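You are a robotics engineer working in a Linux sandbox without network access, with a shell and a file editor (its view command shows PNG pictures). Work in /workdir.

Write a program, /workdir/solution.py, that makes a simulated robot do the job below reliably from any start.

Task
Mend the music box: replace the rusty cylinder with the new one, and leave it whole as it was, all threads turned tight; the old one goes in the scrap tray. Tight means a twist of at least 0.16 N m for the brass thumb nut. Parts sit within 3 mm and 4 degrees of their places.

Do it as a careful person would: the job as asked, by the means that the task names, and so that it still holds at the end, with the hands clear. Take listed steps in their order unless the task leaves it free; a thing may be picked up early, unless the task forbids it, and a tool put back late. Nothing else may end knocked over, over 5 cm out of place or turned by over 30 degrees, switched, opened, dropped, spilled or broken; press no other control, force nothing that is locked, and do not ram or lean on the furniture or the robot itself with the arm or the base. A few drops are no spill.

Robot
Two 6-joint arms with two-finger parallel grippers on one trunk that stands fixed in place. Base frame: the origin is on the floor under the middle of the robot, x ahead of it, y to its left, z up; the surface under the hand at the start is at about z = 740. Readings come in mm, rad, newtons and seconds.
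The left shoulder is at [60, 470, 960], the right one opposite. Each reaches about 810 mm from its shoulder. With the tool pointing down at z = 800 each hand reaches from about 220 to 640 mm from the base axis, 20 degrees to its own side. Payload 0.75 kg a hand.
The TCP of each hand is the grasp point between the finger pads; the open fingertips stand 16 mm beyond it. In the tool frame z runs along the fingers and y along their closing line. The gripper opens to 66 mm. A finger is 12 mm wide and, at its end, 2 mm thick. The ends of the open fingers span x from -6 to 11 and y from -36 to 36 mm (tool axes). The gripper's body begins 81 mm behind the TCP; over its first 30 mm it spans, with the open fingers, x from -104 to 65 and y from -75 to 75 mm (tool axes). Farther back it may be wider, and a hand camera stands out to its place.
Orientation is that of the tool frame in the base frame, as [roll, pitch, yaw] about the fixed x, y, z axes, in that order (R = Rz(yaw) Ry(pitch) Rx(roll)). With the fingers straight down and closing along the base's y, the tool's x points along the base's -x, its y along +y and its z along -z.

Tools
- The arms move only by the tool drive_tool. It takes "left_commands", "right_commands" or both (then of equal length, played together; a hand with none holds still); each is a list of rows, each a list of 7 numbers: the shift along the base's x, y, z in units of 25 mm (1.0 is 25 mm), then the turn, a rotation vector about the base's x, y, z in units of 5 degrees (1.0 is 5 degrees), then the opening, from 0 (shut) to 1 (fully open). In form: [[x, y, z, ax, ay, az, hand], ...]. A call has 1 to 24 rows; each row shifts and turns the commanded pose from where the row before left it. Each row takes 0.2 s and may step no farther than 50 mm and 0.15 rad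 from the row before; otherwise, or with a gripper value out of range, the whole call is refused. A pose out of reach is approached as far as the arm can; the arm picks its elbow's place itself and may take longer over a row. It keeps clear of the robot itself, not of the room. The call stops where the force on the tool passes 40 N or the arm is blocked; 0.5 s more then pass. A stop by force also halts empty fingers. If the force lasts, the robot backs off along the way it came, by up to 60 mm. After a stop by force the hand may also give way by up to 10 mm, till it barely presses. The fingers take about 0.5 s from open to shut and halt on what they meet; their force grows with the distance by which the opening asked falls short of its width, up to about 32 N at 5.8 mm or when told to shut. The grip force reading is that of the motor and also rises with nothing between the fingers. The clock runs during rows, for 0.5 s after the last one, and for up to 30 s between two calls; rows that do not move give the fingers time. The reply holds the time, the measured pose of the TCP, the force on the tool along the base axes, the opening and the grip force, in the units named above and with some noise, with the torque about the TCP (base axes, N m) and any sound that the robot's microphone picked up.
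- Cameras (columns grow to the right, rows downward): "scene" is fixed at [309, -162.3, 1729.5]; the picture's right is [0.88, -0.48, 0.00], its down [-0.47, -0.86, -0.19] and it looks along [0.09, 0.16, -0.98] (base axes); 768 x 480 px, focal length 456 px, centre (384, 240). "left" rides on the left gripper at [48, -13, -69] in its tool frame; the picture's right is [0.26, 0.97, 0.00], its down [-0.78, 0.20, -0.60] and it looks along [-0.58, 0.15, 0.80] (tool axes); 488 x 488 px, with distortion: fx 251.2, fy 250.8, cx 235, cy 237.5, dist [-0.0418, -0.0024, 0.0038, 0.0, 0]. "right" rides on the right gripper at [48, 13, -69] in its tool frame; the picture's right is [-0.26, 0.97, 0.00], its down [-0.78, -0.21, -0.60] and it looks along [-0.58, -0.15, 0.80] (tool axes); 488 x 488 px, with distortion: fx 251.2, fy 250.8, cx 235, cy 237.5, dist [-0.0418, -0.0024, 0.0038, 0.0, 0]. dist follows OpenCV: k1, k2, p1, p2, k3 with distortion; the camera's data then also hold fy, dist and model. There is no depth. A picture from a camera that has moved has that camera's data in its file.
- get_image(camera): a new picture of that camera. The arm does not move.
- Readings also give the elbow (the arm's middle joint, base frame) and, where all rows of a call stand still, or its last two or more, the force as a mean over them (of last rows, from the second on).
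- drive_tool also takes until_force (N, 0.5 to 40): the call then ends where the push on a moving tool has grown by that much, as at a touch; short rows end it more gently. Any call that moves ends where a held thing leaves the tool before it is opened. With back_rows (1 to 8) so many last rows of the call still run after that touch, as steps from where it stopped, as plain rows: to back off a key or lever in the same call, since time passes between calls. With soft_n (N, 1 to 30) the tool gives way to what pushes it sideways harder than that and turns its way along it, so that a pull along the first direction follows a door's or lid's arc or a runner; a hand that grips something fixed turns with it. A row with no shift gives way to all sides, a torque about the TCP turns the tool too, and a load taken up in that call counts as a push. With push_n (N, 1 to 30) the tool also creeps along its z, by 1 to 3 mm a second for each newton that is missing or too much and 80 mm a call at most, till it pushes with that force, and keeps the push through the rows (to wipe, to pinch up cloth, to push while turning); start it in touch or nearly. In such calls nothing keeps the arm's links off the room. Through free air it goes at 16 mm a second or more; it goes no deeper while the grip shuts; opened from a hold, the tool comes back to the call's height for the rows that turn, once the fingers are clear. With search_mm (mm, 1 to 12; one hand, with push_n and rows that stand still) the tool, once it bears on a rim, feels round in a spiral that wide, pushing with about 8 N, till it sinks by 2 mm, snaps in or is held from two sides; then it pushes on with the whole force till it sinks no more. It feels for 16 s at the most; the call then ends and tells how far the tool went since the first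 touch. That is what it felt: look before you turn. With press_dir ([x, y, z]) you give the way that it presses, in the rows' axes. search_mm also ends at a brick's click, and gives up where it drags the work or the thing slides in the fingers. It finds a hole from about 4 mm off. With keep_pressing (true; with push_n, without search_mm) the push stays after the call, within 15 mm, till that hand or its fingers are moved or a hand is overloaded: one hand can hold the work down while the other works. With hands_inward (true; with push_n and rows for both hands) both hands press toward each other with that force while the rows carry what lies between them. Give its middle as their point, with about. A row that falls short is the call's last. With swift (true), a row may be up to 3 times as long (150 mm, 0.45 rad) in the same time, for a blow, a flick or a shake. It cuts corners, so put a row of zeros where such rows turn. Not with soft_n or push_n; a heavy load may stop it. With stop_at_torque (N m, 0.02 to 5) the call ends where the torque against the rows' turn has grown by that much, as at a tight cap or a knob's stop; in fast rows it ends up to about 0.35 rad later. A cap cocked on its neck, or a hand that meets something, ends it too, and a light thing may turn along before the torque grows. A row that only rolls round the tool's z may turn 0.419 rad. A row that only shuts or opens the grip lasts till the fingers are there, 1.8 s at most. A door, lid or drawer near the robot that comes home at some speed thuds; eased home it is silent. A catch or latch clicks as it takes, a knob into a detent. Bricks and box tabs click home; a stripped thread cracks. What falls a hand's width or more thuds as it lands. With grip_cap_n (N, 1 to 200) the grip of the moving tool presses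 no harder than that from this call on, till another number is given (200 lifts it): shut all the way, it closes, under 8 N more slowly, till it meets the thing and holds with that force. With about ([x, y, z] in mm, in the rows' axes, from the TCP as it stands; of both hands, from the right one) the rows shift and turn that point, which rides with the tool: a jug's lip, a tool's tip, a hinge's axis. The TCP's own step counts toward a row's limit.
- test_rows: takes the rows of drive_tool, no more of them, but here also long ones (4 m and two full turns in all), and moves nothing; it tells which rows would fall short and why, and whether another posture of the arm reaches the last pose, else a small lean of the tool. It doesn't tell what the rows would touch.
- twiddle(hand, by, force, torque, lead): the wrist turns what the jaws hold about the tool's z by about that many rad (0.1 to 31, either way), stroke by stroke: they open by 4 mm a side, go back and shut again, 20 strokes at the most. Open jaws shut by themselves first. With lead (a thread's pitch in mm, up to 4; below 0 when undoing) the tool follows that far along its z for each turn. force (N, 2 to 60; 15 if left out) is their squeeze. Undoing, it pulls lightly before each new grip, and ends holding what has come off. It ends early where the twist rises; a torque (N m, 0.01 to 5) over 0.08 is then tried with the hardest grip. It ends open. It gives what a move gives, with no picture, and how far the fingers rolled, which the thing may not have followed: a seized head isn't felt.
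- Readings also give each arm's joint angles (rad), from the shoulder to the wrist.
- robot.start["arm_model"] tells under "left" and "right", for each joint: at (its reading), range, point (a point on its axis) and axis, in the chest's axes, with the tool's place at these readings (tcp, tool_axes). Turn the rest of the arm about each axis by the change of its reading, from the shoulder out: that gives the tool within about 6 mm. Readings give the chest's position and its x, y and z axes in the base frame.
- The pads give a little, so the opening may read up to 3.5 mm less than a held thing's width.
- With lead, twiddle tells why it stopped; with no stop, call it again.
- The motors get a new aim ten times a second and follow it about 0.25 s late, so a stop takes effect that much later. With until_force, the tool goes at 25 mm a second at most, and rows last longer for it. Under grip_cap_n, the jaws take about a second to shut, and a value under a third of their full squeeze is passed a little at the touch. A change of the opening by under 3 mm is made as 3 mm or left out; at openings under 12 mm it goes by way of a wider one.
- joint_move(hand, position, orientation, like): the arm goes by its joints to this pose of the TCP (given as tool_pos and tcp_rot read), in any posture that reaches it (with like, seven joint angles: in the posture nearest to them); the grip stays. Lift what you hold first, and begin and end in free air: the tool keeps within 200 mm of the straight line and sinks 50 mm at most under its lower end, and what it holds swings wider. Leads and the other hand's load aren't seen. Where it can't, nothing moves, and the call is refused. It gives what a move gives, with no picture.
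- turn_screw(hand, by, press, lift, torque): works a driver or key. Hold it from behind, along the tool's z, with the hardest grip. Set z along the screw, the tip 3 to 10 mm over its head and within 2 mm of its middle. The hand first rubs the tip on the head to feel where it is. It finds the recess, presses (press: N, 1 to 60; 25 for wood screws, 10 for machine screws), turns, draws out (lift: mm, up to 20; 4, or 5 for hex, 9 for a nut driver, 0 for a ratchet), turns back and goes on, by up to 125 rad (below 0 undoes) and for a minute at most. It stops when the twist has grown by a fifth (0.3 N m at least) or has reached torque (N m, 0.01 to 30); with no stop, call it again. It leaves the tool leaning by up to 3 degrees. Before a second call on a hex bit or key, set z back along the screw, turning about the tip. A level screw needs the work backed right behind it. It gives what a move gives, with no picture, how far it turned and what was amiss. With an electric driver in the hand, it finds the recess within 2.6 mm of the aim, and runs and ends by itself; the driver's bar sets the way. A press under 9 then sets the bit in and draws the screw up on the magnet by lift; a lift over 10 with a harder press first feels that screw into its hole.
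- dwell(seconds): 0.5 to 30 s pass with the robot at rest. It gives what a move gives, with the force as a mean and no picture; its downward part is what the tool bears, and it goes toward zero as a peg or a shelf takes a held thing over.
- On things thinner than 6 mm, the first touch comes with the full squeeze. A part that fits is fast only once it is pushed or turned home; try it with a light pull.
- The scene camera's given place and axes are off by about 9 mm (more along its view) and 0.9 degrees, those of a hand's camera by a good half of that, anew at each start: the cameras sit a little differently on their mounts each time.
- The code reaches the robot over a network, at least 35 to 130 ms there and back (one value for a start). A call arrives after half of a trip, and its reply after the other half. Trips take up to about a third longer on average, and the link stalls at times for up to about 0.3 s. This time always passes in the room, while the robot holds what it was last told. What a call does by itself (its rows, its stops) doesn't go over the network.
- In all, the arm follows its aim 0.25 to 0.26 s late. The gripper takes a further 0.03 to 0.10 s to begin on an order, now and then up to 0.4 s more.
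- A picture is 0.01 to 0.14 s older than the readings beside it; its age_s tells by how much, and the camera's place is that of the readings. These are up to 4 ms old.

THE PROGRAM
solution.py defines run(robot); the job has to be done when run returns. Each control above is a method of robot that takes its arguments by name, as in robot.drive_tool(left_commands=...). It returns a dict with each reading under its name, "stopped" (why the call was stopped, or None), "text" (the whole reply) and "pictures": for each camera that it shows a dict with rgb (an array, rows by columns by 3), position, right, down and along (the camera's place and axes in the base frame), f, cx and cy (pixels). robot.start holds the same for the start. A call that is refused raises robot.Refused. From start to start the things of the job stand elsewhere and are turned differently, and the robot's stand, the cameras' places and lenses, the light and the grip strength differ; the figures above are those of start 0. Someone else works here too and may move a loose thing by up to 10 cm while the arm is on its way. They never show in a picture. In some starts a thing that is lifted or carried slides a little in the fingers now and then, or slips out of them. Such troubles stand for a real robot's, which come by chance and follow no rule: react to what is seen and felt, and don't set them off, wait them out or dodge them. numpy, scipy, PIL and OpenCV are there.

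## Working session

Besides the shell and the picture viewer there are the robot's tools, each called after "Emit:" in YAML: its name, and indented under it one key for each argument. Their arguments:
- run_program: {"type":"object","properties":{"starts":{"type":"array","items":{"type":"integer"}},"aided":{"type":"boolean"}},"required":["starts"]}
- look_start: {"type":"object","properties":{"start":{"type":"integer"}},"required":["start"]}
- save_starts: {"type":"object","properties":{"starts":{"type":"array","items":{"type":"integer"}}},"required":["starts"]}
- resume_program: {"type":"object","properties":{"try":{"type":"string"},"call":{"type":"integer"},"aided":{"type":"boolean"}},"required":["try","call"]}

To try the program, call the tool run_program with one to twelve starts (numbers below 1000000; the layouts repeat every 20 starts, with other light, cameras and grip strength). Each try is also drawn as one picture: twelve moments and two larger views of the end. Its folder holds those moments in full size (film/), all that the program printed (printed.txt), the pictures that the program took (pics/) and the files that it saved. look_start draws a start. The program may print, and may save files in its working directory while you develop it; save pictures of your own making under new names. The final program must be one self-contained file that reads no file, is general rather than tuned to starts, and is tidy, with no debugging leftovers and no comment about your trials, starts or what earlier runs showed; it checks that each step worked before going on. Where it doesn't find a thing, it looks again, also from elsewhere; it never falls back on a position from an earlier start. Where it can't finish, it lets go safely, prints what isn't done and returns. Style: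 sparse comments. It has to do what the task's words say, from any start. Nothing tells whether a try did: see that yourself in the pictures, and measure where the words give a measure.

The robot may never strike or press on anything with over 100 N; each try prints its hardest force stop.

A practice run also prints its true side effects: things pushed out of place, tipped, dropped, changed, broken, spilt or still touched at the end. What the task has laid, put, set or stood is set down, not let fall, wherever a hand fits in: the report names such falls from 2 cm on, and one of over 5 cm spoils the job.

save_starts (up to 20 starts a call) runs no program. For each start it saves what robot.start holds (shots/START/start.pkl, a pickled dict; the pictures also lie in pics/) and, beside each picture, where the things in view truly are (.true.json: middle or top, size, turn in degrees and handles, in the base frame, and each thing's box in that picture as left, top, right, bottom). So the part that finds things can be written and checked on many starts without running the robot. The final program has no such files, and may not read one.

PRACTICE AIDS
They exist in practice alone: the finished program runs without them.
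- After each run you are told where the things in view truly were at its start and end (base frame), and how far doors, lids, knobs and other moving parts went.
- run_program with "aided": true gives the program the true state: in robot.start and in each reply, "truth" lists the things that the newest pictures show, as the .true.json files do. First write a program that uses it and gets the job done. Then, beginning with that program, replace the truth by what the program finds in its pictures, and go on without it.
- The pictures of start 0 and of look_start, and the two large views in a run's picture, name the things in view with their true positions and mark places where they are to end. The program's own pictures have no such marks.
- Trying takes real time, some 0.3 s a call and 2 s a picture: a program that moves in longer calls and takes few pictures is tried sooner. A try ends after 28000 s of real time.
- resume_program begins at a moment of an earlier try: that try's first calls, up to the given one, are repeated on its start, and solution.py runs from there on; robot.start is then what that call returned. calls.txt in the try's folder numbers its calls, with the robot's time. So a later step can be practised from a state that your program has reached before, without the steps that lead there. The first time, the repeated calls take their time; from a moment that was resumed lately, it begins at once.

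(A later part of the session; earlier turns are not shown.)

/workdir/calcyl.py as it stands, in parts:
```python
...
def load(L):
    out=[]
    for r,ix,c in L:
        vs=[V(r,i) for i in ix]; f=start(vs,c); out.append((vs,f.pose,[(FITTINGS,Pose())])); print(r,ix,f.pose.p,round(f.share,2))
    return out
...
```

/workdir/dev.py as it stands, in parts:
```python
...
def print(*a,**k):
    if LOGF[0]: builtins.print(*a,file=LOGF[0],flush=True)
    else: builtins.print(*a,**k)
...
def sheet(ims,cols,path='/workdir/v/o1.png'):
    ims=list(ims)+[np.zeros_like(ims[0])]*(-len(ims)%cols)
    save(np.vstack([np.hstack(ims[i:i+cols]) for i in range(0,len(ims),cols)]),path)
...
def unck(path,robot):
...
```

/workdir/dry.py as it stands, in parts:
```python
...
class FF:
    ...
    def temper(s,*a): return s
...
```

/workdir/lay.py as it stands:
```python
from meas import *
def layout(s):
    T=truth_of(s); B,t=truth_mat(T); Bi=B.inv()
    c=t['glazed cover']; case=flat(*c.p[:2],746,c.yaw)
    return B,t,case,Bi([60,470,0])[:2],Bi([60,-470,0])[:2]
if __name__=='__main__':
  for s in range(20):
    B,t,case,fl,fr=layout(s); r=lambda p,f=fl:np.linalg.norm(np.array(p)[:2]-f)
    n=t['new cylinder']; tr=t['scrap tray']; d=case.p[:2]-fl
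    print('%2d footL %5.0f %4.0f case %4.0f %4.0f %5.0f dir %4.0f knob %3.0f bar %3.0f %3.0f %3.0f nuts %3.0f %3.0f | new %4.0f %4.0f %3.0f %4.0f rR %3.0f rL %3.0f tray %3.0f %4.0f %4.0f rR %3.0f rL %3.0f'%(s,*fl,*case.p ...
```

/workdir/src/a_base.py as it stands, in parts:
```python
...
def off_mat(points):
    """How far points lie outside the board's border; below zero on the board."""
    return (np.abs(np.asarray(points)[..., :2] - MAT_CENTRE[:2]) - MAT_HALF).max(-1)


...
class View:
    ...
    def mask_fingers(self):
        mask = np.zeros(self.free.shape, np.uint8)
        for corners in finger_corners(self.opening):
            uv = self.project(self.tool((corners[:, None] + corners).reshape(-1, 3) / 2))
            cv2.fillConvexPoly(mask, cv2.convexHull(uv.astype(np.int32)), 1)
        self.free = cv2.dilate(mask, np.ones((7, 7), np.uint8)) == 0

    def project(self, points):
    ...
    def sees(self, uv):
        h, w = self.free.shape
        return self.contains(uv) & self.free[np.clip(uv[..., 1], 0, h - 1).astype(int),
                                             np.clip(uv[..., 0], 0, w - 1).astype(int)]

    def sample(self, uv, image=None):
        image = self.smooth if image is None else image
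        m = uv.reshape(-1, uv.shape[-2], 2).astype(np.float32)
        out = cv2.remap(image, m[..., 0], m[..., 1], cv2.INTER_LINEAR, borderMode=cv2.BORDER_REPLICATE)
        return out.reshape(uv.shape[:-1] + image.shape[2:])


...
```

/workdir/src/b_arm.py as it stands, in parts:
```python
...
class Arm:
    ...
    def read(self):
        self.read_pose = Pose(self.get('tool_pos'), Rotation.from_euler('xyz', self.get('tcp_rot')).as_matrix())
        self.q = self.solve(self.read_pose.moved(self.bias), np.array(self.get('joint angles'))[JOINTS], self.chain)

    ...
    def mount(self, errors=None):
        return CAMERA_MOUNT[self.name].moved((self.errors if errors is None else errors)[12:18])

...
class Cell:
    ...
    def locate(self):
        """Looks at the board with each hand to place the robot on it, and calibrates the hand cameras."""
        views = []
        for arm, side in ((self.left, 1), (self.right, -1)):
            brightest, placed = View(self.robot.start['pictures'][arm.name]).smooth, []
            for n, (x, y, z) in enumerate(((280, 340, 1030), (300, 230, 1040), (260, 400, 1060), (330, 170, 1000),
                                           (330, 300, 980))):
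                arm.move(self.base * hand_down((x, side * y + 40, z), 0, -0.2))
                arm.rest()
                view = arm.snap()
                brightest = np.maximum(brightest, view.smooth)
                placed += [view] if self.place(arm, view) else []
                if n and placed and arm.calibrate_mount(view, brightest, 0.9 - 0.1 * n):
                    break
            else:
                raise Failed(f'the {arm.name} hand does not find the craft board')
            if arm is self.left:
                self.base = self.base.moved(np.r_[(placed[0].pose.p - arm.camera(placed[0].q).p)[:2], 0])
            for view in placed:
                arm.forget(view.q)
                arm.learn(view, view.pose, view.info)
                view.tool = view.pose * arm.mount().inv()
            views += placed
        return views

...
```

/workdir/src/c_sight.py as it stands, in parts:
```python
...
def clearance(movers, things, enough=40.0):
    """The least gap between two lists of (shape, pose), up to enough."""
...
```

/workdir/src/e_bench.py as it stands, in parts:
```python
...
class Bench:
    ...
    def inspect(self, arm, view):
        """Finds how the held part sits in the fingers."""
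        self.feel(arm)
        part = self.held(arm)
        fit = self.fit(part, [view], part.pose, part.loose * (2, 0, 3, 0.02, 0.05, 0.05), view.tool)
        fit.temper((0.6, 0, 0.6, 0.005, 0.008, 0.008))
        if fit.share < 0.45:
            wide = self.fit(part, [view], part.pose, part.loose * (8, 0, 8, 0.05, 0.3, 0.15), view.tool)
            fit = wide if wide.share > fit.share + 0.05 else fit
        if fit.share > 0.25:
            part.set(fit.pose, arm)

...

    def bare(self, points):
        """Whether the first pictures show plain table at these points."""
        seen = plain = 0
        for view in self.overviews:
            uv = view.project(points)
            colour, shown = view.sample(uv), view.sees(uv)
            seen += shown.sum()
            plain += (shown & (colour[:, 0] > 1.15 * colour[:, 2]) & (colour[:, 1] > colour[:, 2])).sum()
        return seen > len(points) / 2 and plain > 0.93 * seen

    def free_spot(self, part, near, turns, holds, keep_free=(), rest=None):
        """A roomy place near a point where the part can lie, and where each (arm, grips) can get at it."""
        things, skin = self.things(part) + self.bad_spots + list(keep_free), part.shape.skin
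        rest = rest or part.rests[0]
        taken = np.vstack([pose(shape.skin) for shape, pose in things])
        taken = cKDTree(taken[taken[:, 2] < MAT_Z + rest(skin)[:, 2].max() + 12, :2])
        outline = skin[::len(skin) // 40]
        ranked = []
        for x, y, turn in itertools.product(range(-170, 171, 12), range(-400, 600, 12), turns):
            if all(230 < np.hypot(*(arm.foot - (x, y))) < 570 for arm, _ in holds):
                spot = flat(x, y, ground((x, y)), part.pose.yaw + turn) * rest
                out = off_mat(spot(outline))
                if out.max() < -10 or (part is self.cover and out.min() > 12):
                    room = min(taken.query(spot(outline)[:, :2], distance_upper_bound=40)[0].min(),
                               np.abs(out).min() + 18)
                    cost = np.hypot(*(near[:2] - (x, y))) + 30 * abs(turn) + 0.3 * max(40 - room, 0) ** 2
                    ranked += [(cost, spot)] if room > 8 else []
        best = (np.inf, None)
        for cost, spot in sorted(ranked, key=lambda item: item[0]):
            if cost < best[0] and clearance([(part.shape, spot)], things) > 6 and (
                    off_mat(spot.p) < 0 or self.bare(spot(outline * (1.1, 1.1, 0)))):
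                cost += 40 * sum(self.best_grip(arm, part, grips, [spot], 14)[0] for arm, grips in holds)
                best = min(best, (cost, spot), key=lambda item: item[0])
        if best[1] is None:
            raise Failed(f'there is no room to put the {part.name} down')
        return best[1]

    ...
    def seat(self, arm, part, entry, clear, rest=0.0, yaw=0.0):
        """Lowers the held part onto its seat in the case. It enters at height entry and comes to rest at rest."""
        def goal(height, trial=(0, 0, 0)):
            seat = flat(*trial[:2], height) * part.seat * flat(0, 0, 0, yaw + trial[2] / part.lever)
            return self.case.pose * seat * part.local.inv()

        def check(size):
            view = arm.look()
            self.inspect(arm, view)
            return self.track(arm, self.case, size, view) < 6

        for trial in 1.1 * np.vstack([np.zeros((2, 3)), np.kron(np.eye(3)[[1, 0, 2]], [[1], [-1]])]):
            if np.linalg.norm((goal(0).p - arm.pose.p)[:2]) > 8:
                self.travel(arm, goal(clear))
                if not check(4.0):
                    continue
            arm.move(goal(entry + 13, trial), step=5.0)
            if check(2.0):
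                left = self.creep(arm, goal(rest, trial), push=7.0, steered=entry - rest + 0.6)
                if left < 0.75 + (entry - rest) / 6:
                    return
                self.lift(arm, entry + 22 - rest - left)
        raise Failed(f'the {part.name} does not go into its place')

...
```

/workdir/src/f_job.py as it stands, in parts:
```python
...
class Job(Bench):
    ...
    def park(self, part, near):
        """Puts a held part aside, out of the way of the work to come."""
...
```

Emit:
run_program:
  starts: [214,216,217,218,219,220]
  aided: true

```text
start 214: the program ran to its end; ended at 1296 s after 1071 calls; force stops 0; side effects: none; picture: runs/037_start214/film.png
truly, at the start (base frame, mm): walnut music box case middle [417.0, 97.0, 788.0], turned -68.0 degrees; new cylinder middle [279.0, -179.0, 767.0], turned -89.0 degrees; steel bridge middle [424.0, 111.0, 830.0], turned -68.0 degrees; glazed cover middle [413.0, 106.0, 832.0], turned -68.0 degrees; brass thumb nut middle [394.0, 187.0, 836.0], turned -68.0 degrees; brass thumb nut middle [455.0, 35.0, 836.0], turned -68.0 degrees; rusty cylinder middle [424.0, 111.0, 815.0], turned -68.0 degrees; scrap tray top [444.0, -200.0, 750.0], turned -89.0 degrees; scrap tray middle [444.0, -200.0, 759.0], turned -89.0 degrees; blue craft board middle [357.0, 62.0, 755.0], turned -89.0 degrees; music box leaflet middle [704.0, 123.0, 873.0], turned -77.0 degrees
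truly, at the end (base frame, mm): walnut music box case middle [418.0, 98.0, 788.0], turned -69.0 degrees; new cylinder middle [426.0, 111.0, 815.0], turned -69.0 degrees; steel bridge middle [425.0, 111.0, 830.0], turned -68.0 degrees; glazed cover middle [415.0, 107.0, 832.0], turned -68.0 degrees; brass thumb nut middle [396.0, 188.0, 836.0], turned -2.0 degrees; brass thumb nut middle [456.0, 36.0, 836.0], turned -24.0 degrees; rusty cylinder middle [443.0, -202.0, 765.0], turned -89.0 degrees; scrap tray top [445.0, -200.0, 750.0], turned -89.0 degrees; scrap tray middle [445.0, -200.0, 759.0], turned -89.0 degrees; blue craft board middle [357.0, 61.0, 755.0], turned -89.0 degrees; keepsake box middle [545.0, -550.0, 764.0], turned -90.0 degrees
! mishap in cover Failed('the cover has slipped from the fingers') call 1021
done 1071 1295.5 cpu 54 MB 187

start 216: the program ran to its end; ended at 1305 s after 1035 calls; force stops 0; side effects: none; picture: runs/037_start216/film.png
truly, at the start (base frame, mm): walnut music box case middle [471.0, 38.0, 788.0], turned -107.0 degrees; new cylinder middle [312.0, -207.0, 767.0], turned -92.0 degrees; steel bridge middle [485.0, 45.0, 830.0], turned -107.0 degrees; glazed cover middle [474.0, 48.0, 832.0], turned -107.0 degrees; brass thumb nut middle [509.0, 123.0, 836.0], turned -107.0 degrees; brass thumb nut middle [462.0, -33.0, 836.0], turned -107.0 degrees; rusty cylinder middle [485.0, 45.0, 815.0], turned -107.0 degrees; scrap tray top [476.0, -236.0, 750.0], turned -92.0 degrees; scrap tray middle [476.0, -236.0, 759.0], turned -92.0 degrees; blue craft board middle [401.0, 30.0, 755.0], turned -92.0 degrees
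truly, at the end (base frame, mm): walnut music box case middle [471.0, 39.0, 788.0], turned -107.0 degrees; new cylinder middle [485.0, 46.0, 815.0], turned -107.0 degrees; steel bridge middle [485.0, 46.0, 830.0], turned -107.0 degrees; glazed cover middle [475.0, 48.0, 832.0], turned -107.0 degrees; brass thumb nut middle [509.0, 124.0, 836.0], turned 8.0 degrees; brass thumb nut middle [462.0, -33.0, 836.0], turned -43.0 degrees; rusty cylinder middle [475.0, -233.0, 765.0], turned -92.0 degrees; scrap tray top [476.0, -235.0, 750.0], turned -92.0 degrees; scrap tray middle [476.0, -235.0, 759.0], turned -92.0 degrees; blue craft board middle [401.0, 30.0, 755.0], turned -92.0 degrees
done 1035 1305.2 cpu 59 MB 187

start 217: the program ran to its end; ended at 1373 s after 1047 calls; force stops 0; side effects: none; picture: runs/037_start217/film.png
truly, at the start (base frame, mm): walnut music box case middle [396.0, 47.0, 788.0], turned -94.0 degrees; new cylinder middle [347.0, -201.0, 760.0], turned -157.0 degrees; steel bridge middle [409.0, 57.0, 830.0], turned -94.0 degrees; glazed cover middle [397.0, 58.0, 832.0], turned -94.0 degrees; brass thumb nut middle [415.0, 139.0, 836.0], turned -94.0 degrees; brass thumb nut middle [403.0, -25.0, 836.0], turned -94.0 degrees; rusty cylinder middle [409.0, 57.0, 815.0], turned -94.0 degrees; scrap tray top [487.0, -232.0, 750.0], turned -89.0 degrees; blue craft board middle [396.0, 28.0, 755.0], turned -89.0 degrees; scrap tray middle [487.0, -232.0, 759.0], turned -89.0 degrees
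truly, at the end (base frame, mm): walnut music box case middle [396.0, 49.0, 788.0], turned -94.0 degrees; new cylinder middle [408.0, 58.0, 815.0], turned -94.0 degrees; steel bridge middle [409.0, 58.0, 830.0], turned -94.0 degrees; glazed cover middle [397.0, 60.0, 832.0], turned -94.0 degrees; brass thumb nut middle [415.0, 140.0, 836.0], turned -82.0 degrees; brass thumb nut middle [403.0, -23.0, 836.0], turned 44.0 degrees; rusty cylinder middle [485.0, -230.0, 765.0], turned 91.0 degrees; scrap tray top [486.0, -230.0, 750.0], turned -89.0 degrees; scrap tray middle [486.0, -230.0, 759.0], turned -89.0 degrees; blue craft board middle [394.0, 30.0, 755.0], turned -89.0 degrees
! mishap in nut0 Failed('the thumb nut has slipped from the fingers') call 224
! mishap in on1 Failed('the thumb nut has slipped from the fingers') call 754
done 1047 1372.5 cpu 79 MB 187

start 218: the program ran to its end; ended at 1265 s after 1000 calls; force stops 0; side effects: none; picture: runs/037_start218/film.png
truly, at the start (base frame, mm): walnut music box case middle [474.0, 114.0, 788.0], turned -132.0 degrees; new cylinder middle [372.0, -260.0, 767.0], turned -90.0 degrees; steel bridge middle [489.0, 113.0, 830.0], turned -132.0 degrees; glazed cover middle [481.0, 121.0, 832.0], turned -132.0 degrees; brass thumb nut middle [544.0, 175.0, 836.0], turned -132.0 degrees; brass thumb nut middle [435.0, 52.0, 836.0], turned -132.0 degrees; rusty cylinder middle [489.0, 114.0, 815.0], turned -132.0 degrees; scrap tray top [531.0, -241.0, 750.0], turned -118.0 degrees; blue craft board middle [451.0, -20.0, 755.0], turned -90.0 degrees; scrap tray middle [531.0, -241.0, 759.0], turned -118.0 degrees
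truly, at the end (base frame, mm): walnut music box case middle [476.0, 122.0, 788.0], turned -131.0 degrees; new cylinder middle [493.0, 122.0, 815.0], turned -131.0 degrees; steel bridge middle [492.0, 122.0, 830.0], turned -131.0 degrees; glazed cover middle [482.0, 129.0, 832.0], turned -131.0 degrees; brass thumb nut middle [546.0, 184.0, 836.0], turned -5.0 degrees; brass thumb nut middle [438.0, 60.0, 836.0], turned -75.0 degrees; rusty cylinder middle [532.0, -240.0, 765.0], turned -119.0 degrees; scrap tray top [531.0, -242.0, 750.0], turned -118.0 degrees; scrap tray middle [531.0, -242.0, 759.0], turned -118.0 degrees; blue craft board middle [451.0, -20.0, 755.0], turned -90.0 degrees
done 1000 1265.3 cpu 49 MB 187

start 219: the program ran to its end; ended at 1387 s after 1119 calls; force stops 0; side effects: none; picture: runs/037_start219/film.png
truly, at the start (base frame, mm): walnut music box case middle [487.0, 146.0, 788.0], turned -94.0 degrees; new cylinder middle [334.0, -258.0, 767.0], turned -89.0 degrees; steel bridge middle [500.0, 156.0, 830.0], turned -94.0 degrees; glazed cover middle [488.0, 157.0, 832.0], turned -94.0 degrees; brass thumb nut middle [505.0, 238.0, 836.0], turned -94.0 degrees; brass thumb nut middle [494.0, 74.0, 836.0], turned -94.0 degrees; rusty cylinder middle [500.0, 156.0, 815.0], turned -94.0 degrees; scrap tray top [500.0, -278.0, 750.0], turned -89.0 degrees; blue craft board middle [411.0, -17.0, 755.0], turned -89.0 degrees; scrap tray middle [500.0, -278.0, 759.0], turned -89.0 degrees; music box leaflet middle [753.0, -19.0, 873.0], turned -99.0 degrees
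truly, at the end (base frame, mm): walnut music box case middle [488.0, 149.0, 788.0], turned -94.0 degrees; new cylinder middle [501.0, 160.0, 815.0], turned -94.0 degrees; steel bridge middle [501.0, 159.0, 830.0], turned -94.0 degrees; glazed cover middle [489.0, 160.0, 832.0], turned -94.0 degrees; brass thumb nut middle [507.0, 241.0, 836.0], turned -10.0 degrees; brass thumb nut middle [495.0, 77.0, 836.0], turned -12.0 degrees; rusty cylinder middle [499.0, -278.0, 765.0], turned -89.0 degrees; scrap tray top [500.0, -278.0, 750.0], turned -89.0 degrees; scrap tray middle [500.0, -278.0, 759.0], turned -89.0 degrees; blue craft board middle [412.0, -17.0, 755.0], turned -89.0 degrees
! mishap in on1 Failed('the thumb nut does not go into its place') call 858
done 1119 1387.2 cpu 52 MB 182

start 220: the program ran to its end; ended at 155 s after 105 calls; force stops 0; side effects: none; picture: runs/037_start220/film.png
truly, at the start (base frame, mm): walnut music box case middle [416.0, 78.0, 788.0], turned -99.0 degrees; new cylinder middle [311.0, -214.0, 767.0], turned -90.0 degrees; steel bridge middle [429.0, 86.0, 830.0], turned -99.0 degrees; glazed cover middle [417.0, 88.0, 832.0], turned -99.0 degrees; brass thumb nut middle [442.0, 167.0, 836.0], turned -99.0 degrees; brass thumb nut middle [416.0, 5.0, 836.0], turned -99.0 degrees; rusty cylinder middle [429.0, 86.0, 815.0], turned -99.0 degrees; scrap tray top [476.0, -235.0, 750.0], turned -90.0 degrees; blue craft board middle [389.0, 26.0, 755.0], turned -90.0 degrees; scrap tray middle [476.0, -235.0, 759.0], turned -90.0 degrees; music box leaflet middle [746.0, 138.0, 873.0], turned -74.0 degrees
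truly, at the end (base frame, mm): walnut music box case middle [416.0, 78.0, 788.0], turned -99.0 degrees; new cylinder middle [311.0, -214.0, 767.0], turned -90.0 degrees; steel bridge middle [429.0, 86.0, 830.0], turned -99.0 degrees; glazed cover middle [417.0, 88.0, 832.0], turned -99.0 degrees; brass thumb nut middle [442.0, 167.0, 836.0], turned -99.0 degrees; brass thumb nut middle [416.0, 5.0, 836.0], turned -99.0 degrees; rusty cylinder middle [429.0, 86.0, 815.0], turned -99.0 degrees; scrap tray top [476.0, -235.0, 750.0], turned -90.0 degrees; scrap tray middle [476.0, -235.0, 759.0], turned -90.0 degrees; blue craft board middle [389.0, 26.0, 755.0], turned -90.0 degrees; keepsake box middle [595.0, -550.0, 764.0], turned -90.0 degrees
! mishap in open Failed('there is no room to put the cover down') call 57
FAILED in open Failed('there is no room to put the cover down') call 57
```

```bash
cd /workdir; python3 digest.py 037_start220 037_start219 037_start214 037_start217; cat > t21.py <<'E'
from dev import *
import glob
class R: 
    start=None; Refused=Exception
j=unck('037_start220/ck_mishap1.pkl',R())
print(j.home.p,j.stand.p,j.arm.foot, j.cell.base.p)
ims=[]
for v in j.overviews:
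    P=np.array([[x,y,740] for x in range(-120,161,20) for y in range(450,600,20)],float)
    uv=v.project(P); c=v.sample(uv); s=v.sees(uv); pl=s&(c[:,0]>1.15*c[:,2])&(c[:,1]>c[:,2])
    print(s.sum(),pl.sum(),np.median(c[s],0) if s.any() else '')
    im=cv2.resize(v.rgb,None,fx=1.5,fy=1.5)
    for u,a,b in zip(uv,s,pl):
        if a: cv2.circle(im,tuple((u*1.5).astype(int)),2,(0,255,0) if b else (255,0,0),-1)
    ims.append(im)
sheet(ims[:2],2)
E
python3 t21.py
```

```text
===== 037_start220
survey 42 FIND ex tray 0.65 0.66  FIND ex cylinder 0.52 0.46  FIND ex cover 0.53 0.46  case0.13/0.26 | mishap1 57 R ! mishap in open Failed('there is no room to put the cover down') call 57 | fail 57 FAILED in open Failed('there is no room to put the cover down') call 57 | left136.2
===== 037_start219
survey 44 FIND ex tray 0.66 0.65  FIND ex cylinder 0.52 0.48  FIND ex cover 0.67 0.61  case0.16/0.37 | open 75 R (v14 grid 148 0.65) | slid 124 R | nut0 235 R [v41 thumb nu s2 0.42 -0 1 -5 0 0 0] [v41 thumb nu s8 0.41 -0 1 -5 0 0 0] | nut1 359 R left-1.6 left-1.8 | bridge 393 R | scrap 460 R [v64 rusty cy s4 0.19 4 -4 0 0 0 0] [v64 rusty cy s14 0.51 9 -10 0 -0 -0 -2] R | new 539 R R off0.1/0.58 | bridge2 584 R off0.5/0.57 | on0 726 R h6.2 h5.6 h4.6 h3.8 h3.0 h2.2 h1.3 h1.3 h1.1 tw0.13 0.2 0.26 g33.0 | mishap1 858 R left2.8 left1.6 left2.0 left3.6 left1.6 ! mishap in on1 Failed('the thumb nut does not go into its place') call 858 | on1 1024 R h5.9 h5.3 h4.5 h3.7 h2.9 h2.0 h1.2 h0.9 tw0.21 0.21 0.25 g33.6 | back 1076 R | cover 1118 R (v147 grid 142 0.67) (v148 grid 0 0.00) off0.4/0.72 | end 1119  | 
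===== 037_start214
survey 40 FIND ex tray 0.63 0.55  FIND ex cylinder 0.42 0.38  FIND ex cover 0.59 0.52  case0.14/0.31 | open 72 R | slid 109 R | nut0 213 R | nut1 345 R left-1.8 left-1.8 | bridge 376 R | scrap 442 R [v60 rusty cy s4 0.49 -7 -2 0 -0 0 0] R | new 516 R R left1.9 off0.4/0.56 | bridge2 555 R off0.4/0.57 | on0 783 R left3.2 left3.1 left2.7 h6.1 h4.9 left-2.0 h4.2 h3.4 h2.6 h1.6 h0.8 h0.7 tw0.09 0.22 0.27 g32.8 | on1 964 R left-1.8 h5.8 h5.0 h4.3 h3.6 h2.6 h1.7 left-1.9 h1.0 h0.6 tw0.17 0.22 0.24 g32.8 | back 1003 R | mishap1 1021 R STOP c1021 in row 8 (left hand): the held thing left the tool; the commanded pos ! mishap in cover Failed('the cover has slipped from the fingers') call 1021 | cover 1070 FIND ex cover 0.60 0.53  R off0.4/0.66 | end 1071  | 
===== 037_start217
survey 40 FIND ex tray 0.64 0.65  FIND ex cylinder 0.48 0.41  FIND ex cover 0.66 0.60  case0.16/0.33 | open 71 R | slid 122 R | mishap1 224 R STOP c223 in row 5 (left hand): the held thing left the tool; the commanded pos ! mishap in nut0 Failed('the thumb nut has slipped from the fingers') call 224 | nut0 265 FIND ex nut 0.62 0.56  R | nut1 370 R left-1.6 | bridge 404 R | scrap 475 R [v75 rusty cy s4 0.21 3 -3 0 -0 0 2] [v75 rusty cy s14 0.47 6 -8 0 -0 0 1] R | new 559 R R off0.2/0.59 | bridge2 601 R off0.8/0.57 | on0 736 R h6.1 h5.4 h4.8 h3.9 h3.0 h2.2 h1.2 h1.2 tw0.17 0.22 0.25 g31.0 | mishap2 754 R STOP c754 in row 6 (left hand): the held thing left the tool; the commanded pos ! mishap in on1 Failed('the thumb nut has slipped from the fingers') call 754 | on1 950 FIND ex nut 0.57 0.51 ! found thumb nut [-45.66 324.47 757.47] tilt 71 R R h5.9 h5.2 h4.4 h3.6 h2.8 left-1.6 h2.0 h0.9 left-1.7 h1.0 tw0.18 0.23 0.26 g31.4 | back 1005 R | cover 1046 R off0.6/0.68 | end 1047  | 
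[ 28.51  71.95 746.  ] [  4.51 167.95 746.  ] [-331.8   456.03] [-387.8  -12.9    0. ]
105 39 [254.03 253.71 231.71]
63 43 [254.   253.34 214.06]
0 0 
0 0 
```

View /workdir/v/o1.png

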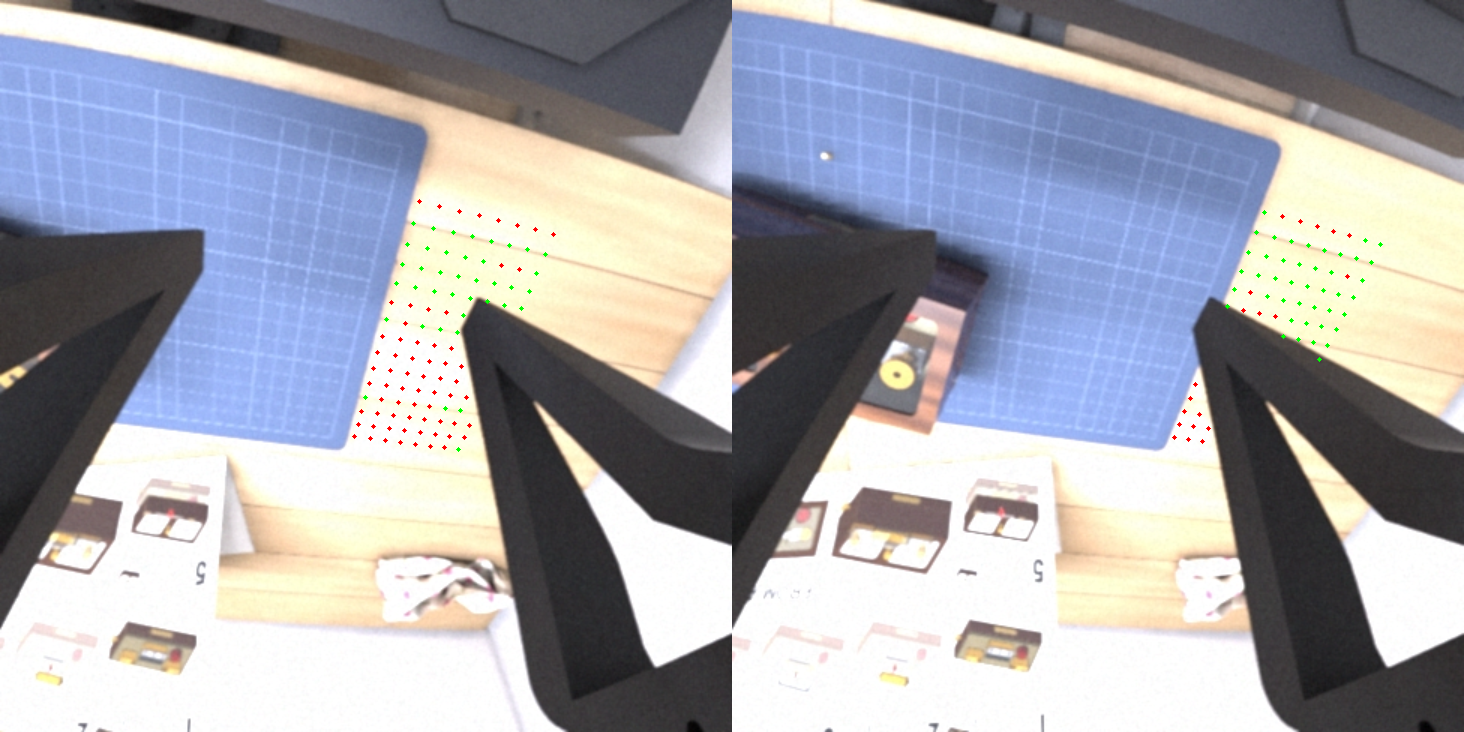

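```bash
cd /workdir && cat > t22.py <<'E'
from dev import *
import glob
for f in sorted(glob.glob('runs/03[067]*/ck_survey.pkl')+glob.glob('runs/029*/ck_survey.pkl')):
    try: j=pickle.load(open(f,'rb'))[2]
    except Exception as e: print(f,e); continue
    P=np.array([[x,y,740] for x in range(-120,161,10) for y in range(452,600,10)],float)
    c=np.vstack([v.sample(v.project(P))[v.sees(v.project(P))] for v in j.overviews])
    print(f[5:17],len(c),'R/B',np.percentile(c[:,0]/c[:,2],[1,5,50,95]),'G/B',np.percentile(c[:,1]/c[:,2],[1,5,50]),'G',np.percentile(c[:,1],[1,50,99]).round())
E
python3 t22.py; awk '/checkpoint on0/{f=1} /checkpoint mishap1/{f=0} f' runs/037_start219/log.txt | awk '/> seat/{f=1} f' | grep -v '^  look' | cut -c1-112 | head -75
```

```text
029_start200 601 R/B [1.33 1.35 1.41 1.46] G/B [1.19 1.21 1.24] G [ 79. 156. 186.]
029_start201 410 R/B [1.44 1.48 1.53 1.59] G/B [1.24 1.26 1.29] G [ 38. 139. 154.]
029_start202 486 R/B [0.94 1.09 1.46 1.52] G/B [0.91 1.01 1.24] G [ 25. 139. 165.]
030_start203 474 R/B [1.54 1.57 1.64 1.7 ] G/B [1.26 1.29 1.32] G [ 36. 138. 157.]
030_start204 619 R/B [0.98 1.11 1.44 1.51] G/B [0.94 1.   1.22] G [ 25. 123. 150.]
030_start205 435 R/B [0.97 1.36 1.44 1.49] G/B [0.97 1.23 1.28] G [ 30. 146. 172.]
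030_start206 750 R/B [1.4  1.43 1.48 1.53] G/B [1.22 1.23 1.26] G [111. 135. 162.]
030_start207 680 R/B [1.47 1.49 1.55 1.61] G/B [1.22 1.24 1.27] G [110. 137. 156.]
030_start208 560 R/B [1.57 1.6  1.65 1.71] G/B [1.32 1.33 1.36] G [110. 125. 142.]
030_start209 630 R/B [1.47 1.49 1.55 1.6 ] G/B [1.25 1.26 1.29] G [122. 146. 168.]
030_start210 633 R/B [1.36 1.38 1.43 1.48] G/B [1.2  1.21 1.23] G [106. 125. 144.]
036_start211 686 R/B [1.43 1.45 1.51 1.57] G/B [1.21 1.22 1.25] G [119. 140. 169.]
036_start212 388 R/B [1.22 1.29 1.58 1.62] G/B [1.09 1.13 1.3 ] G [ 35. 137. 159.]
036_start213 340 R/B [0.87 0.91 1.38 1.44] G/B [0.91 0.94 1.23] G [ 23. 135. 154.]
036_start214 515 R/B [0.96 1.33 1.4  1.46] G/B [0.92 1.16 1.19] G [ 24. 121. 144.]
036_start215 401 R/B [1.28 1.3  1.35 1.4 ] G/B [1.14 1.15 1.18] G [ 95. 139. 160.]
036_start216 557 R/B [0.99 1.09 1.47 1.54] G/B [0.95 1.   1.25] G [ 25. 157. 184.]
036_start217 598 R/B [1.48 1.5  1.56 1.61] G/B [1.23 1.24 1.27] G [107. 124. 147.]
036_start218 754 R/B [1.61 1.62 1.68 1.74] G/B [1.32 1.33 1.36] G [104. 125. 144.]
037_start214 516 R/B [0.96 1.33 1.4  1.46] G/B [0.92 1.16 1.19] G [ 24. 121. 144.]
037_start216 557 R/B [0.99 1.08 1.47 1.54] G/B [0.95 1.   1.25] G [ 25. 157. 184.]
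037_start217 598 R/B [1.48 1.5  1.56 1.61] G/B [1.23 1.24 1.27] G [106. 124. 147.]
037_start218 754 R/B [1.61 1.62 1.68 1.74] G/B [1.32 1.33 1.36] G [104. 125. 144.]
037_start219 730 R/B [0.96 1.36 1.43 1.49] G/B [0.96 1.22 1.26] G [ 19. 120. 144.]
037_start220 595 R/B [1.   1.   1.13 1.25] G/B [1.   1.   1.12] G [117. 254. 255.]
 > seat l thumb nut    
 > travel l [ 24.3 166.8 883. ]
  c744 t969 l n7 p  -89.5  334.3  897.2 tilt 0.8 q5 -0.54 op 24.5 F   0.3  -0.1  -2.7 Tz -0.04 
  c745 t975 l n24 p    5.5  194.3  890.9 tilt 0.6 q5  2.12 op 24.3 F  -3.5   2.4  -0.6 Tz  0.03 
  c746 t976 l n6 p   24.0  166.4  890.0 tilt 0.5 q5  2.64 op 24.3 F  -2.7   3.4   0.2 Tz -0.03 
  c747 t977 l n1 p   24.9  167.1  883.7 tilt 0.4 q5  2.65 op 24.3 F  -1.1   1.1   0.5 Tz -0.01 
   fit v105 thumb nu s2.0 share 0.52 n 138 d  -0.3   0.9  -2.3 |   0.0   0.0   0.0
   fit v105 case     s4.0 share 0.57 n 334 d   0.3  -0.0   0.0 |   0.0   0.0  -0.0
  c749 t979 l n2 p   23.4  166.6  874.0 tilt 0.1 q5  2.65 op 24.3 F   0.8  -0.8   0.3 Tz  0.04 
   fit v106 thumb nu s2.0 share 0.51 n 138 d  -0.4   1.0  -1.9 |   0.0   0.0   0.0
   fit v106 case     s2.0 share 0.56 n 327 d   0.2  -0.0   0.0 |   0.0   0.0  -0.1
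 > creep l [ 24.5 166.8 860.2]
  c751 t980 l n1 p   24.1  166.1  871.7 tilt 0.1 q5  2.65 op 24.3 F   0.6  -0.5   0.7 Tz  0.04 
  c752 t980 l n1 p   24.0  166.4  870.0 tilt 0.1 q5  2.65 op 24.3 F   1.0  -0.3   0.3 Tz  0.01 
  c753 t981 l n1 p   24.3  167.4  865.3 tilt 0.3 q5  2.65 op 24.3 F  -1.2   0.9   0.3 Tz  0.00 
  c754 t982 l n1 p   24.1  167.4  864.0 tilt 0.4 q5  2.65 op 24.3 F  -1.1   1.4   0.5 Tz -0.01 
  c755 t983 l n1 p   24.0  166.3  863.7 tilt 0.4 q5  2.65 op 24.3 F  -0.3   0.0   0.3 Tz  0.03 
  c756 t984 l n1 p   24.4  166.6  862.4 tilt 0.4 q5  2.65 op 24.3 F  -1.1   0.8   0.3 Tz -0.02 
  c757 t985 l n1 p   24.2  166.2  861.3 tilt 0.4 q5  2.66 op 24.3 F  -0.6   1.3   2.9 Tz -0.01 
  c758 t986 l n1 p   24.3  166.2  861.3 tilt 0.4 q5  2.66 op 24.3 F  -0.3   1.1   7.0 Tz -0.02 
  c759 t986 l n1 p   24.3  166.2  861.2 tilt 0.4 q5  2.66 op 24.3 F  -0.5   1.1   8.5 Tz -0.04 
  c760 t987 l n1 p   24.3  166.2  861.3 tilt 0.4 q5  2.66 op 24.3 F  -3.0   2.6   5.9 Tz -0.01 
 < creep left 1.0
 > lift l 
  c761 t990 l n8 p   26.5  164.6  876.9 tilt 0.4 q5  2.65 op 24.3 F   2.1  -0.7  -2.2 Tz  0.04 
  c762 t990 l n1 p   23.6  167.3  882.9 tilt 0.7 q5  2.66 op 24.3 F   3.8  -3.6  -1.5 Tz  0.00 
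  c763 t991 l n2 p   25.3  168.1  877.4 tilt 0.3 q5  2.64 op 24.3 F  -0.1  -0.8   0.3 Tz  0.00 
   fit v107 thumb nu s2.0 share 0.52 n 137 d  -0.2   0.6  -1.4 |   0.0   0.0   0.0
   fit v107 case     s2.0 share 0.57 n 326 d  -0.2  -0.1   0.0 |   0.0   0.0  -0.2
 > creep l [ 24.2 166.8 860.5]
  c765 t992 l n1 p   25.5  167.7  875.2 tilt 0.4 q5  2.65 op 24.3 F   1.1  -0.7   0.8 Tz -0.02 
  c766 t993 l n1 p   24.8  168.2  872.0 tilt 0.5 q5  2.65 op 24.3 F   2.5  -0.7   0.5 Tz -0.05 
  c767 t994 l n1 p   23.4  167.7  867.3 tilt 0.2 q5  2.65 op 24.3 F  -3.1   2.0  -0.7 Tz -0.02 
  c768 t995 l n1 p   22.6  168.1  863.8 tilt 0.4 q5  2.65 op 24.3 F  -3.1   2.9  -0.3 Tz -0.02 
  c769 t996 l n1 p   23.1  167.8  863.5 tilt 0.4 q5  2.65 op 24.3 F  -3.2   2.4   0.8 Tz -0.02 
  c770 t997 l n1 p   23.6  166.5  862.1 tilt 0.5 q5  2.65 op 24.5 F  -2.8   0.4  -0.9 Tz -0.01 
  c771 t998 l n1 p   23.7  166.4  862.1 tilt 0.5 q5  2.65 op 24.3 F  -2.1   3.3   1.7 Tz  0.03 
  c772 t998 l n1 p   23.7  166.4  862.1 tilt 0.5 q5  2.65 op 24.3 F  -3.4   2.6   3.5 Tz  0.01 
  c773 t999 l n1 p   23.8  166.4  862.0 tilt 0.5 q5  2.65 op 24.3 F  -3.8   3.8   5.8 Tz  0.01 
  c774 t1000 l n1 p   23.8  166.4  862.0 tilt 0.5 q5  2.65 op 24.3 F  -3.9   4.2   7.4 Tz  0.00 
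  c775 t1001 l n1 p   23.9  166.4  862.0 tilt 0.5 q5  2.65 op 24.3 F  -5.8   4.5   5.5 Tz  0.02 
 < creep left 1.5
 > lift l 
  c776 t1003 l n8 p   24.6  165.6  876.6 tilt 0.2 q5  2.65 op 24.3 F   0.1  -0.9  -3.7 Tz  0.02 
  c777 t1004 l n1 p   22.9  166.1  883.4 tilt 0.5 q5  2.64 op 24.3 F   0.5  -1.3  -2.5 Tz -0.03 
  c778 t1005 l n2 p   24.3  167.6  877.2 tilt 0.5 q5  2.65 op 24.3 F   0.8  -0.4   0.8 Tz -0.03 
   fit v108 thumb nu s2.0 share 0.54 n 137 d  -0.1   0.3  -2.0 |   0.0   0.0   0.0
   fit v108 case     s2.0 share 0.57 n 322 d  -0.4   0.0   0.0 |   0.0   0.0  -0.3
 > creep l [ 24.6 167.1 861. ]
  c780 t1006 l n1 p   24.5  167.4  874.9 tilt 0.5 q5  2.65 op 24.3 F   0.7  -0.7   0.2 Tz  0.00 
  c781 t1007 l n1 p   25.0  167.9  871.4 tilt 0.3 q5  2.65 op 24.3 F   0.7  -1.2  -0.3 Tz  0.00 
  c782 t1008 l n1 p   25.5  167.8  869.4 tilt 0.1 q5  2.65 op 24.3 F  -0.1   0.4   0.8 Tz  0.02 
  c783 t1009 l n1 p   25.1  167.9  867.3 tilt 0.1 q5  2.65 op 24.3 F   0.0   0.0   0.3 Tz  0.00 
  c784 t1010 l n1 p   24.4  167.9  863.9 tilt 0.3 q5  2.65 op 24.3 F   0.3   0.4   0.7 Tz -0.03 
  c785 t1010 l n1 p   24.4  167.8  863.9 tilt 0.3 q5  2.65 op 24.3 F  -0.2   0.0   5.9 Tz  0.01 
  c786 t1011 l n1 p   24.5  167.7  863.7 tilt 0.2 q5  2.65 op 24.3 F  -0.6   3.9   8.5 Tz -0.05 
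  c787 t1012 l n1 p   24.6  167.7  863.7 tilt 0.2 q5  2.65 op 24.3 F  -2.4   1.4   5.2 Tz -0.02 
 < creep left 2.8
 > lift l 
  c788 t1014 l n8 p   26.7  166.4  878.6 tilt 0.3 q5  2.65 op 24.3 F   2.4  -1.8  -2.5 Tz -0.01 
  c789 t1015 l n1 p   24.8  168.2  884.0 tilt 0.3 q5  2.65 op 24.3 F   1.0  -0.4  -2.7 Tz  0.01 
  c790 t1016 l n2 p   20.0  168.9  874.7 tilt 0.4 q5  2.65 op 24.3 F   1.2  -1.7   0.2 Tz -0.02 
   fit v109 thumb nu s2.0 share 0.55 n 136 d  -0.2   0.6  -1.3 |   0.0   0.0   0.0
   fit v109 case     s2.0 share 0.56 n 322 d  -0.0  -0.0   0.0 |   0.0   0.0  -0.2
 > creep l [ 22.2 167.1 861.2]
  c792 t1017 l n1 p   19.9  169.2  873.8 tilt 0.5 q5  2.65 op 24.3 F   0.0   0.8   0.6 Tz -0.02 
  c793 t1018 l n1 p   19.8  169.4  869.1 tilt 0.9 q5  2.65 op 24.3 F  -3.2   2.4  -0.6 Tz -0.04 
  c794 t1019 l n1 p   22.0  166.4  867.0 tilt 0.2 q5  2.65 op 24.3 F  -0.9   0.3  -0.2 Tz -0.02 
  c795 t1020 l n1 p   22.8  165.6  866.2 tilt 0.1 q5  2.65 op 24.3 F   0.0   0.0   0.7 Tz  0.00 
  c796 t1021 l n1 p   22.9  165.5  864.3 tilt 0.3 q5  2.65 op 24.3 F   0.5  -0.9   0.3 Tz -0.05 
  c797 t1022 l n1 p   23.2  166.3  862.8 tilt 0.3 q5  2.65 op 24.3 F   0.9  -0.3   2.8 Tz -0.03 
  c798 t1022 l n1 p   23.2  166.2  862.8 tilt 0.3 q5  2.65 op 24.3 F   1.4  -0.6   6.9 Tz -0.05 
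  c799 t1023 l n1 p   23.3  166.2  862.7 tilt 0.4 q5  2.65 op 24.3 F  -0.5   0.4  11.0 Tz -0.08 
  c800 t1024 l n1 p   23.3  166.3  862.8 tilt 0.4 q5  2.65 op 24.3 F  -1.2   0.7   4.9 Tz -0.03 
 < creep left 1.6
```

```bash
cd /workdir && cat > t23.py <<'E'
import re,glob,numpy as np
for d in sorted(glob.glob('/workdir/runs/03[067]*')):
    L=open(d+'/log.txt').read().split('\n'); out=[]; ctx=''; ph=0
    for i,l in enumerate(L):
        if l.startswith('== checkpoint bridge2'): ph=1
        if l.startswith('== checkpoint on1'): ph=0
        if not ph: continue
        if l.startswith(' > pick'): out.append('| P')
        if l.startswith(' > seat'): ctx='S'
        m=re.match(r'   fit v(\d+) thumb nu s2.0 share (\S+) n +(\d+) d (.*)',l)
        if m:
            x=[float(v) for v in m[4].replace('|','').split()]
            if x[2]: out.append('%.1f,%.1f'%(np.hypot(x[0],x[1]),x[2]))
        if l.startswith(' < creep') and ctx=='S': out.append('L'+l.split()[-1])
        if l.startswith('height') and ctx=='S': out.append('h%.1f'%float(l.split()[1])); ctx=''
    if out: print(d[14:],' '.join(out)[:260])
E
python3 t23.py
```

```text
030_start203 | P 0.4,-0.4 0.3,-0.2 0.4,-0.1 L-0.1 L0.6 h5.2 | P 0.6,-0.1 L-0.4 h5.6
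030_start204 | P 0.8,-0.1 0.6,0.1 0.6,0.1 L-0.5 L-0.3 h5.2 | P 0.6,0.3 0.4,0.2 L-0.8 L0.8 h5.6
030_start205 | P 0.3,0.4
030_start206 | P 0.1,0.5 0.3,0.1 0.3,0.1 L0.1 L-0.8 h5.2 | P
030_start207 | P 0.6,-1.3 1.4,0.5 0.9,0.3 L-1.1 h6.2 | P 1.7,-0.8 0.0,-0.7 0.2,-0.6 L-1.4 h4.9
030_start208 | P 0.4,-0.2 0.4,-0.1 L-0.5 L-0.3 h5.3 | P 0.4,0.3 L-0.5 h5.4
030_start209 | P 0.4,0.1 0.6,0.1 L-0.2 L0.3 h5.4 | P 0.4,-0.5 0.2,-0.3 0.3,-0.1 L-0.3 L0.6 h5.2
030_start210 | P 0.6,0.1 0.7,0.1 L0.4 L0.6 h5.3 | P 0.6,-0.3 0.3,-0.3 0.2,-0.1 L-0.5 L-0.0 h5.2
036_start211 | P 0.4,0.3 0.1,0.1 0.0,0.1 L-0.4 L-0.9 h5.6 | P 0.3,-0.2 0.4,-0.5 0.3,-0.5 L0.1 L-0.2 h5.6
036_start212 | P 0.2,0.3 0.0,0.1 0.1,0.2 L-0.3 L-0.0 h5.7 | P 0.9,-0.5 0.4,-0.7 0.4,-0.7 L-0.7 L0.5 h5.7
036_start213 | P 0.7,0.4 0.0,-0.1 L-0.8 L0.4 h5.3 | P 0.6,-0.2 0.8,-1.9 0.6,-1.4 L0.2 L0.8 h5.8
036_start214 | P 0.1,0.2 0.2,-0.3 0.1,-0.2 L-0.5 L0.2 h5.6 | P 2.4,0.3 1.0,-1.0 0.6,-1.1 L0.7 L0.7 h5.7
036_start215 | P 0.4,0.1 0.2,-0.1 0.1,-0.1 L-0.8 L-0.5 h5.4 | P 0.4,-0.6 0.3,-0.5 0.1,-0.2 L-0.4 L-0.3 h5.4
036_start218 | P 0.4,0.7 0.4,0.5 0.3,0.4 L-0.4
037_start214 | P 0.6,0.4 0.6,-3.9 1.4,-3.1 L1.5 0.8,-2.3 L1.3 0.8,-2.0 L3.2 0.9,-1.7 L1.5 0.8,-1.8 L3.1 0.8,-1.5 L2.7 0.7,-1.2 L0.8 L-0.2 h6.1 | P 0.6,-0.3 0.6,-0.9 0.6,-0.9 L-0.5 L0.2 h5.8
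037_start216 | P 0.2,-0.1 0.0,-0.1 L1.3 0.0,0.1 L-0.8 L-1.6 h5.9 | P 0.1,-0.2 0.1,-0.2 0.0,-0.1 L0.0 L0.3 h5.9
037_start217 | P 0.2,0.1 0.0,0.1 0.0,0.1 L-0.5 L0.8 h6.1 | P 0.3,-0.1 | P L0.1 0.1,-0.1 0.1,-0.7 L-0.1 | P L0.8 1.7,-0.2 0.6,-0.5 0.3,-0.5 L0.2 L0.3 h5.9
037_start218 | P 0.1,0.2 0.1,-0.3 0.1,-0.2 L-0.4 L0.9 h6.2 | P 0.2,0.5 0.1,-0.1 0.1,-0.1 L-1.1 L-0.3 h5.5
037_start219 | P 0.3,0.2 0.2,0.3 0.1,0.2 L-0.3 L0.5 h6.2 | P 0.7,-0.4 0.9,-2.3 1.1,-1.9 L1.0 0.6,-1.4 L1.5 0.3,-2.0 L2.8 0.6,-1.3 L1.6 0.7,-2.1 L2.0 0.9,-2.3 L3.6 0.9,-1.7 L1.6 0.8,-1.7 L1.2 0.7,-1.8 L1.5 | P L0.2 0.1,0.4 0.0,-2.5 0.9,-1.8 L1.0 L0.4 h5.9
```

```bash
cd /workdir && cat > t24.py <<'E'
import re,glob,numpy as np,collections
S=collections.defaultdict(list)
for d in sorted(glob.glob('/workdir/runs/03[067]*')):
    L=open(d+'/log.txt').read().split('\n'); seq=[]
    for i,l in enumerate(L):
        if l.startswith(' > pick'): 
            name=l.split(' ',4)[4].strip(); seq=[]; S[name].append(seq)
        m=re.match(r'   fit v(\d+) (.{8}) s2.0 share (\S+) n +(\d+) d (.*)',l)
        if m and S and name.startswith(m[2].strip()):
            x=[float(v) for v in m[5].replace('|','').split()]
            if x[2]!=0 : seq.append((x[2],float(m[3]),np.hypot(x[3],x[4])))
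for k,v in S.items():
    first=np.array([s[0] for s in v if s]); later=np.array([x for s in v for x in s[1:]])
    print(k,'first dz',np.percentile(first[:,0],[2,16,50,84,98]).round(1),'later dz',np.percentile(later[:,0],[2,16,50,84,98]).round(1),'share',np.percentile(later[:,1],[2,50]),'rot',np.percentile(later[:,2],[50,90]).round(1))
    print('    ',[ [x[0] for x in s] for s in v if any(abs(x[0])>1.5 for x in s)][:14])
E
python3 t24.py
```

```text
cover first dz [-0.5 -0.4 -0.1  0.3  0.6] later dz [-2.9 -0.2 -0.1  0.1  0.3] share [0.57 0.63] rot [0.1 1. ]
     [[0.3, -5.5]]
bridge first dz [-2.  -1.4 -0.8  0.5  0.8] later dz [-2.  -1.4 -0.6  0.3  1. ] share [0.3604 0.45  ] rot [0.4 1. ]
     [[-1.8, -0.8], [-2.2, -0.4], [-0.1, -2.0, -1.9], [0.7, -1.9, -1.4], [0.5, -5.0, -0.2], [0.5, -1.4, -1.7], [-1.9, -0.9], [-0.2, -0.8, -1.7], [-1.8, -0.5], [-1.5, -1.6, -1.0]]
rusty cylinder first dz [-0.7 -0.3  0.3  0.6  0.6] later dz [-2.2 -0.6 -0.3  0.1  0.2] share [0.3972 0.5   ] rot [0.2 1.2]
     [[0.3, -3.6]]
new cylinder first dz [-1.4 -1.  -0.4  0.2  0.4] later dz [-2.4 -0.2  0.2  0.3  0.5] share [0.3488 0.44  ] rot [0.3 0.7]
     [[0.1, -2.4, -0.1], [-2.4, -0.2], [-0.8, -3.0]]
thumb nut first dz [-0.9 -0.4 -0.1  0.4  0.5] later dz [-2.7 -1.8 -0.3  0.1  0.5] share [0.45 0.54] rot [0.  1.1]
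     [[-0.2, -1.9, -1.4], [0.4, -3.9, -3.1, -2.3, -2.0, -1.7, -1.8, -1.5, -1.2], [0.3, 0.3, -2.1], [-0.4, -2.3, -1.9, -1.4, -2.0, -1.3, -2.1, -2.3, -1.7, -1.7, -1.8], [0.4, -2.5, -1.8]]
```

```bash
cd /workdir && python3 - <<'E'
s=open('src/e_bench.py').read()
s=s.replace("fit.temper((0.6, 0, 0.6, 0.005, 0.008, 0.008))","fit.temper((0.6, 0, 4.0, 0.005, 0.008, 0.008))")
s=s.replace("if left < 0.75 + (entry - rest) / 6:","if left < 1.4 + (entry - rest) / 8:")
a=s.index('    def bare(self'); b=s.index('    def free_spot')
s=s[:a]+'''    def clutter(self, points):
        """The share of these points at which the first pictures do not show plain wood."""
        c = np.vstack([view.sample(uv)[view.sees(uv)] for view in self.overviews for uv in [view.project(points)]])
        plain = (c[:, 0] > 1.08 * c[:, 2]) & (c[:, 1] > c[:, 2]) | (c[:, 1] > 240)
        return 1 - plain.sum() / max(len(c), len(points) / 2)

'''+s[b:]
s=s.replace('''            if cost < best[0] and clearance([(part.shape, spot)], things) > 6 and (
                    off_mat(spot.p) < 0 or self.bare(spot(outline * (1.1, 1.1, 0)))):
''','''            cost += 1000 * self.clutter(spot(outline * (1.1, 1.1, 0))) if off_mat(spot.p) > 0 else 0
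            if cost < best[0] and clearance([(part.shape, spot)], things) > 6:
''')
open('src/e_bench.py','w').write(s)
s=open('src/b_arm.py').read()
s=s.replace("""                view.tool = view.pose * arm.mount().inv()
""","""                view.tool = view.pose * arm.mount().inv()
                view.mask_fingers()
""")
open('src/b_arm.py','w').write(s)
E
grep -n "bare" dry.py src/*.py; cat > t21.py <<'E'
from dev import *
import time
class R: 
    start=None; Refused=Exception
for f in ('037_start220/ck_mishap1.pkl',):
    j=unck(f,R()); j.put=lambda arm,part,spot: print(spot.p,np.degrees(spot.yaw))
    t=time.time(); j.park(j.cover,None); print(time.time()-t)
E
python3 t21.py; awk '/checkpoint back/{f=1} /checkpoint mishap1/{f=0} f' runs/037_start214/log.txt | grep -v '^  look' | cut -c1-150 | tail -12 | head -7; grep "found cover" runs/037_start214/log.txt
```

```text
dry.py:29:Bench.fit=lambda s,part,v,g,*a,**k:FF(g); Bench.bare=lambda s,*a:True
src/c_sight.py:228:        bare = cv2.erode(is_blue(image).astype(np.uint8), np.ones((3, 3), np.uint8)) > 0
src/c_sight.py:231:        r = np.maximum(r - 1.5 * np.roll(r, 4, 0), 0) / light * ~bare
[ 22. 536. 740.] -168.36320062979993
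4.58698034286499
    self.travel(arm, goal(clear))
    ~~~~~~~~~~~^^^^^^^^^^^^^^^^^^
  File "/workdir/dev.py", line 72, in g
    r=f(self,*a,**k)
  File "/workdir/src/e_bench.py", line 244, in travel
    self.feel(arm)
    ~~~~~~~~~^^^^^
! found cover [ 57.14  54.61 830.75] tilt 0
! found cover [ 29.88 421.97 791.75] tilt 0
```

```bash
cd /workdir && sed -i 's/Bench.bare=lambda s,\*a:True/Bench.clutter=lambda s,*a:0/' dry.py && timeout 100 python3 dry.py 0 2>&1 | tail -3; rm -rf runs/00* runs/01*
```

```text
0 ok shift [-24.  96.] 20s
```

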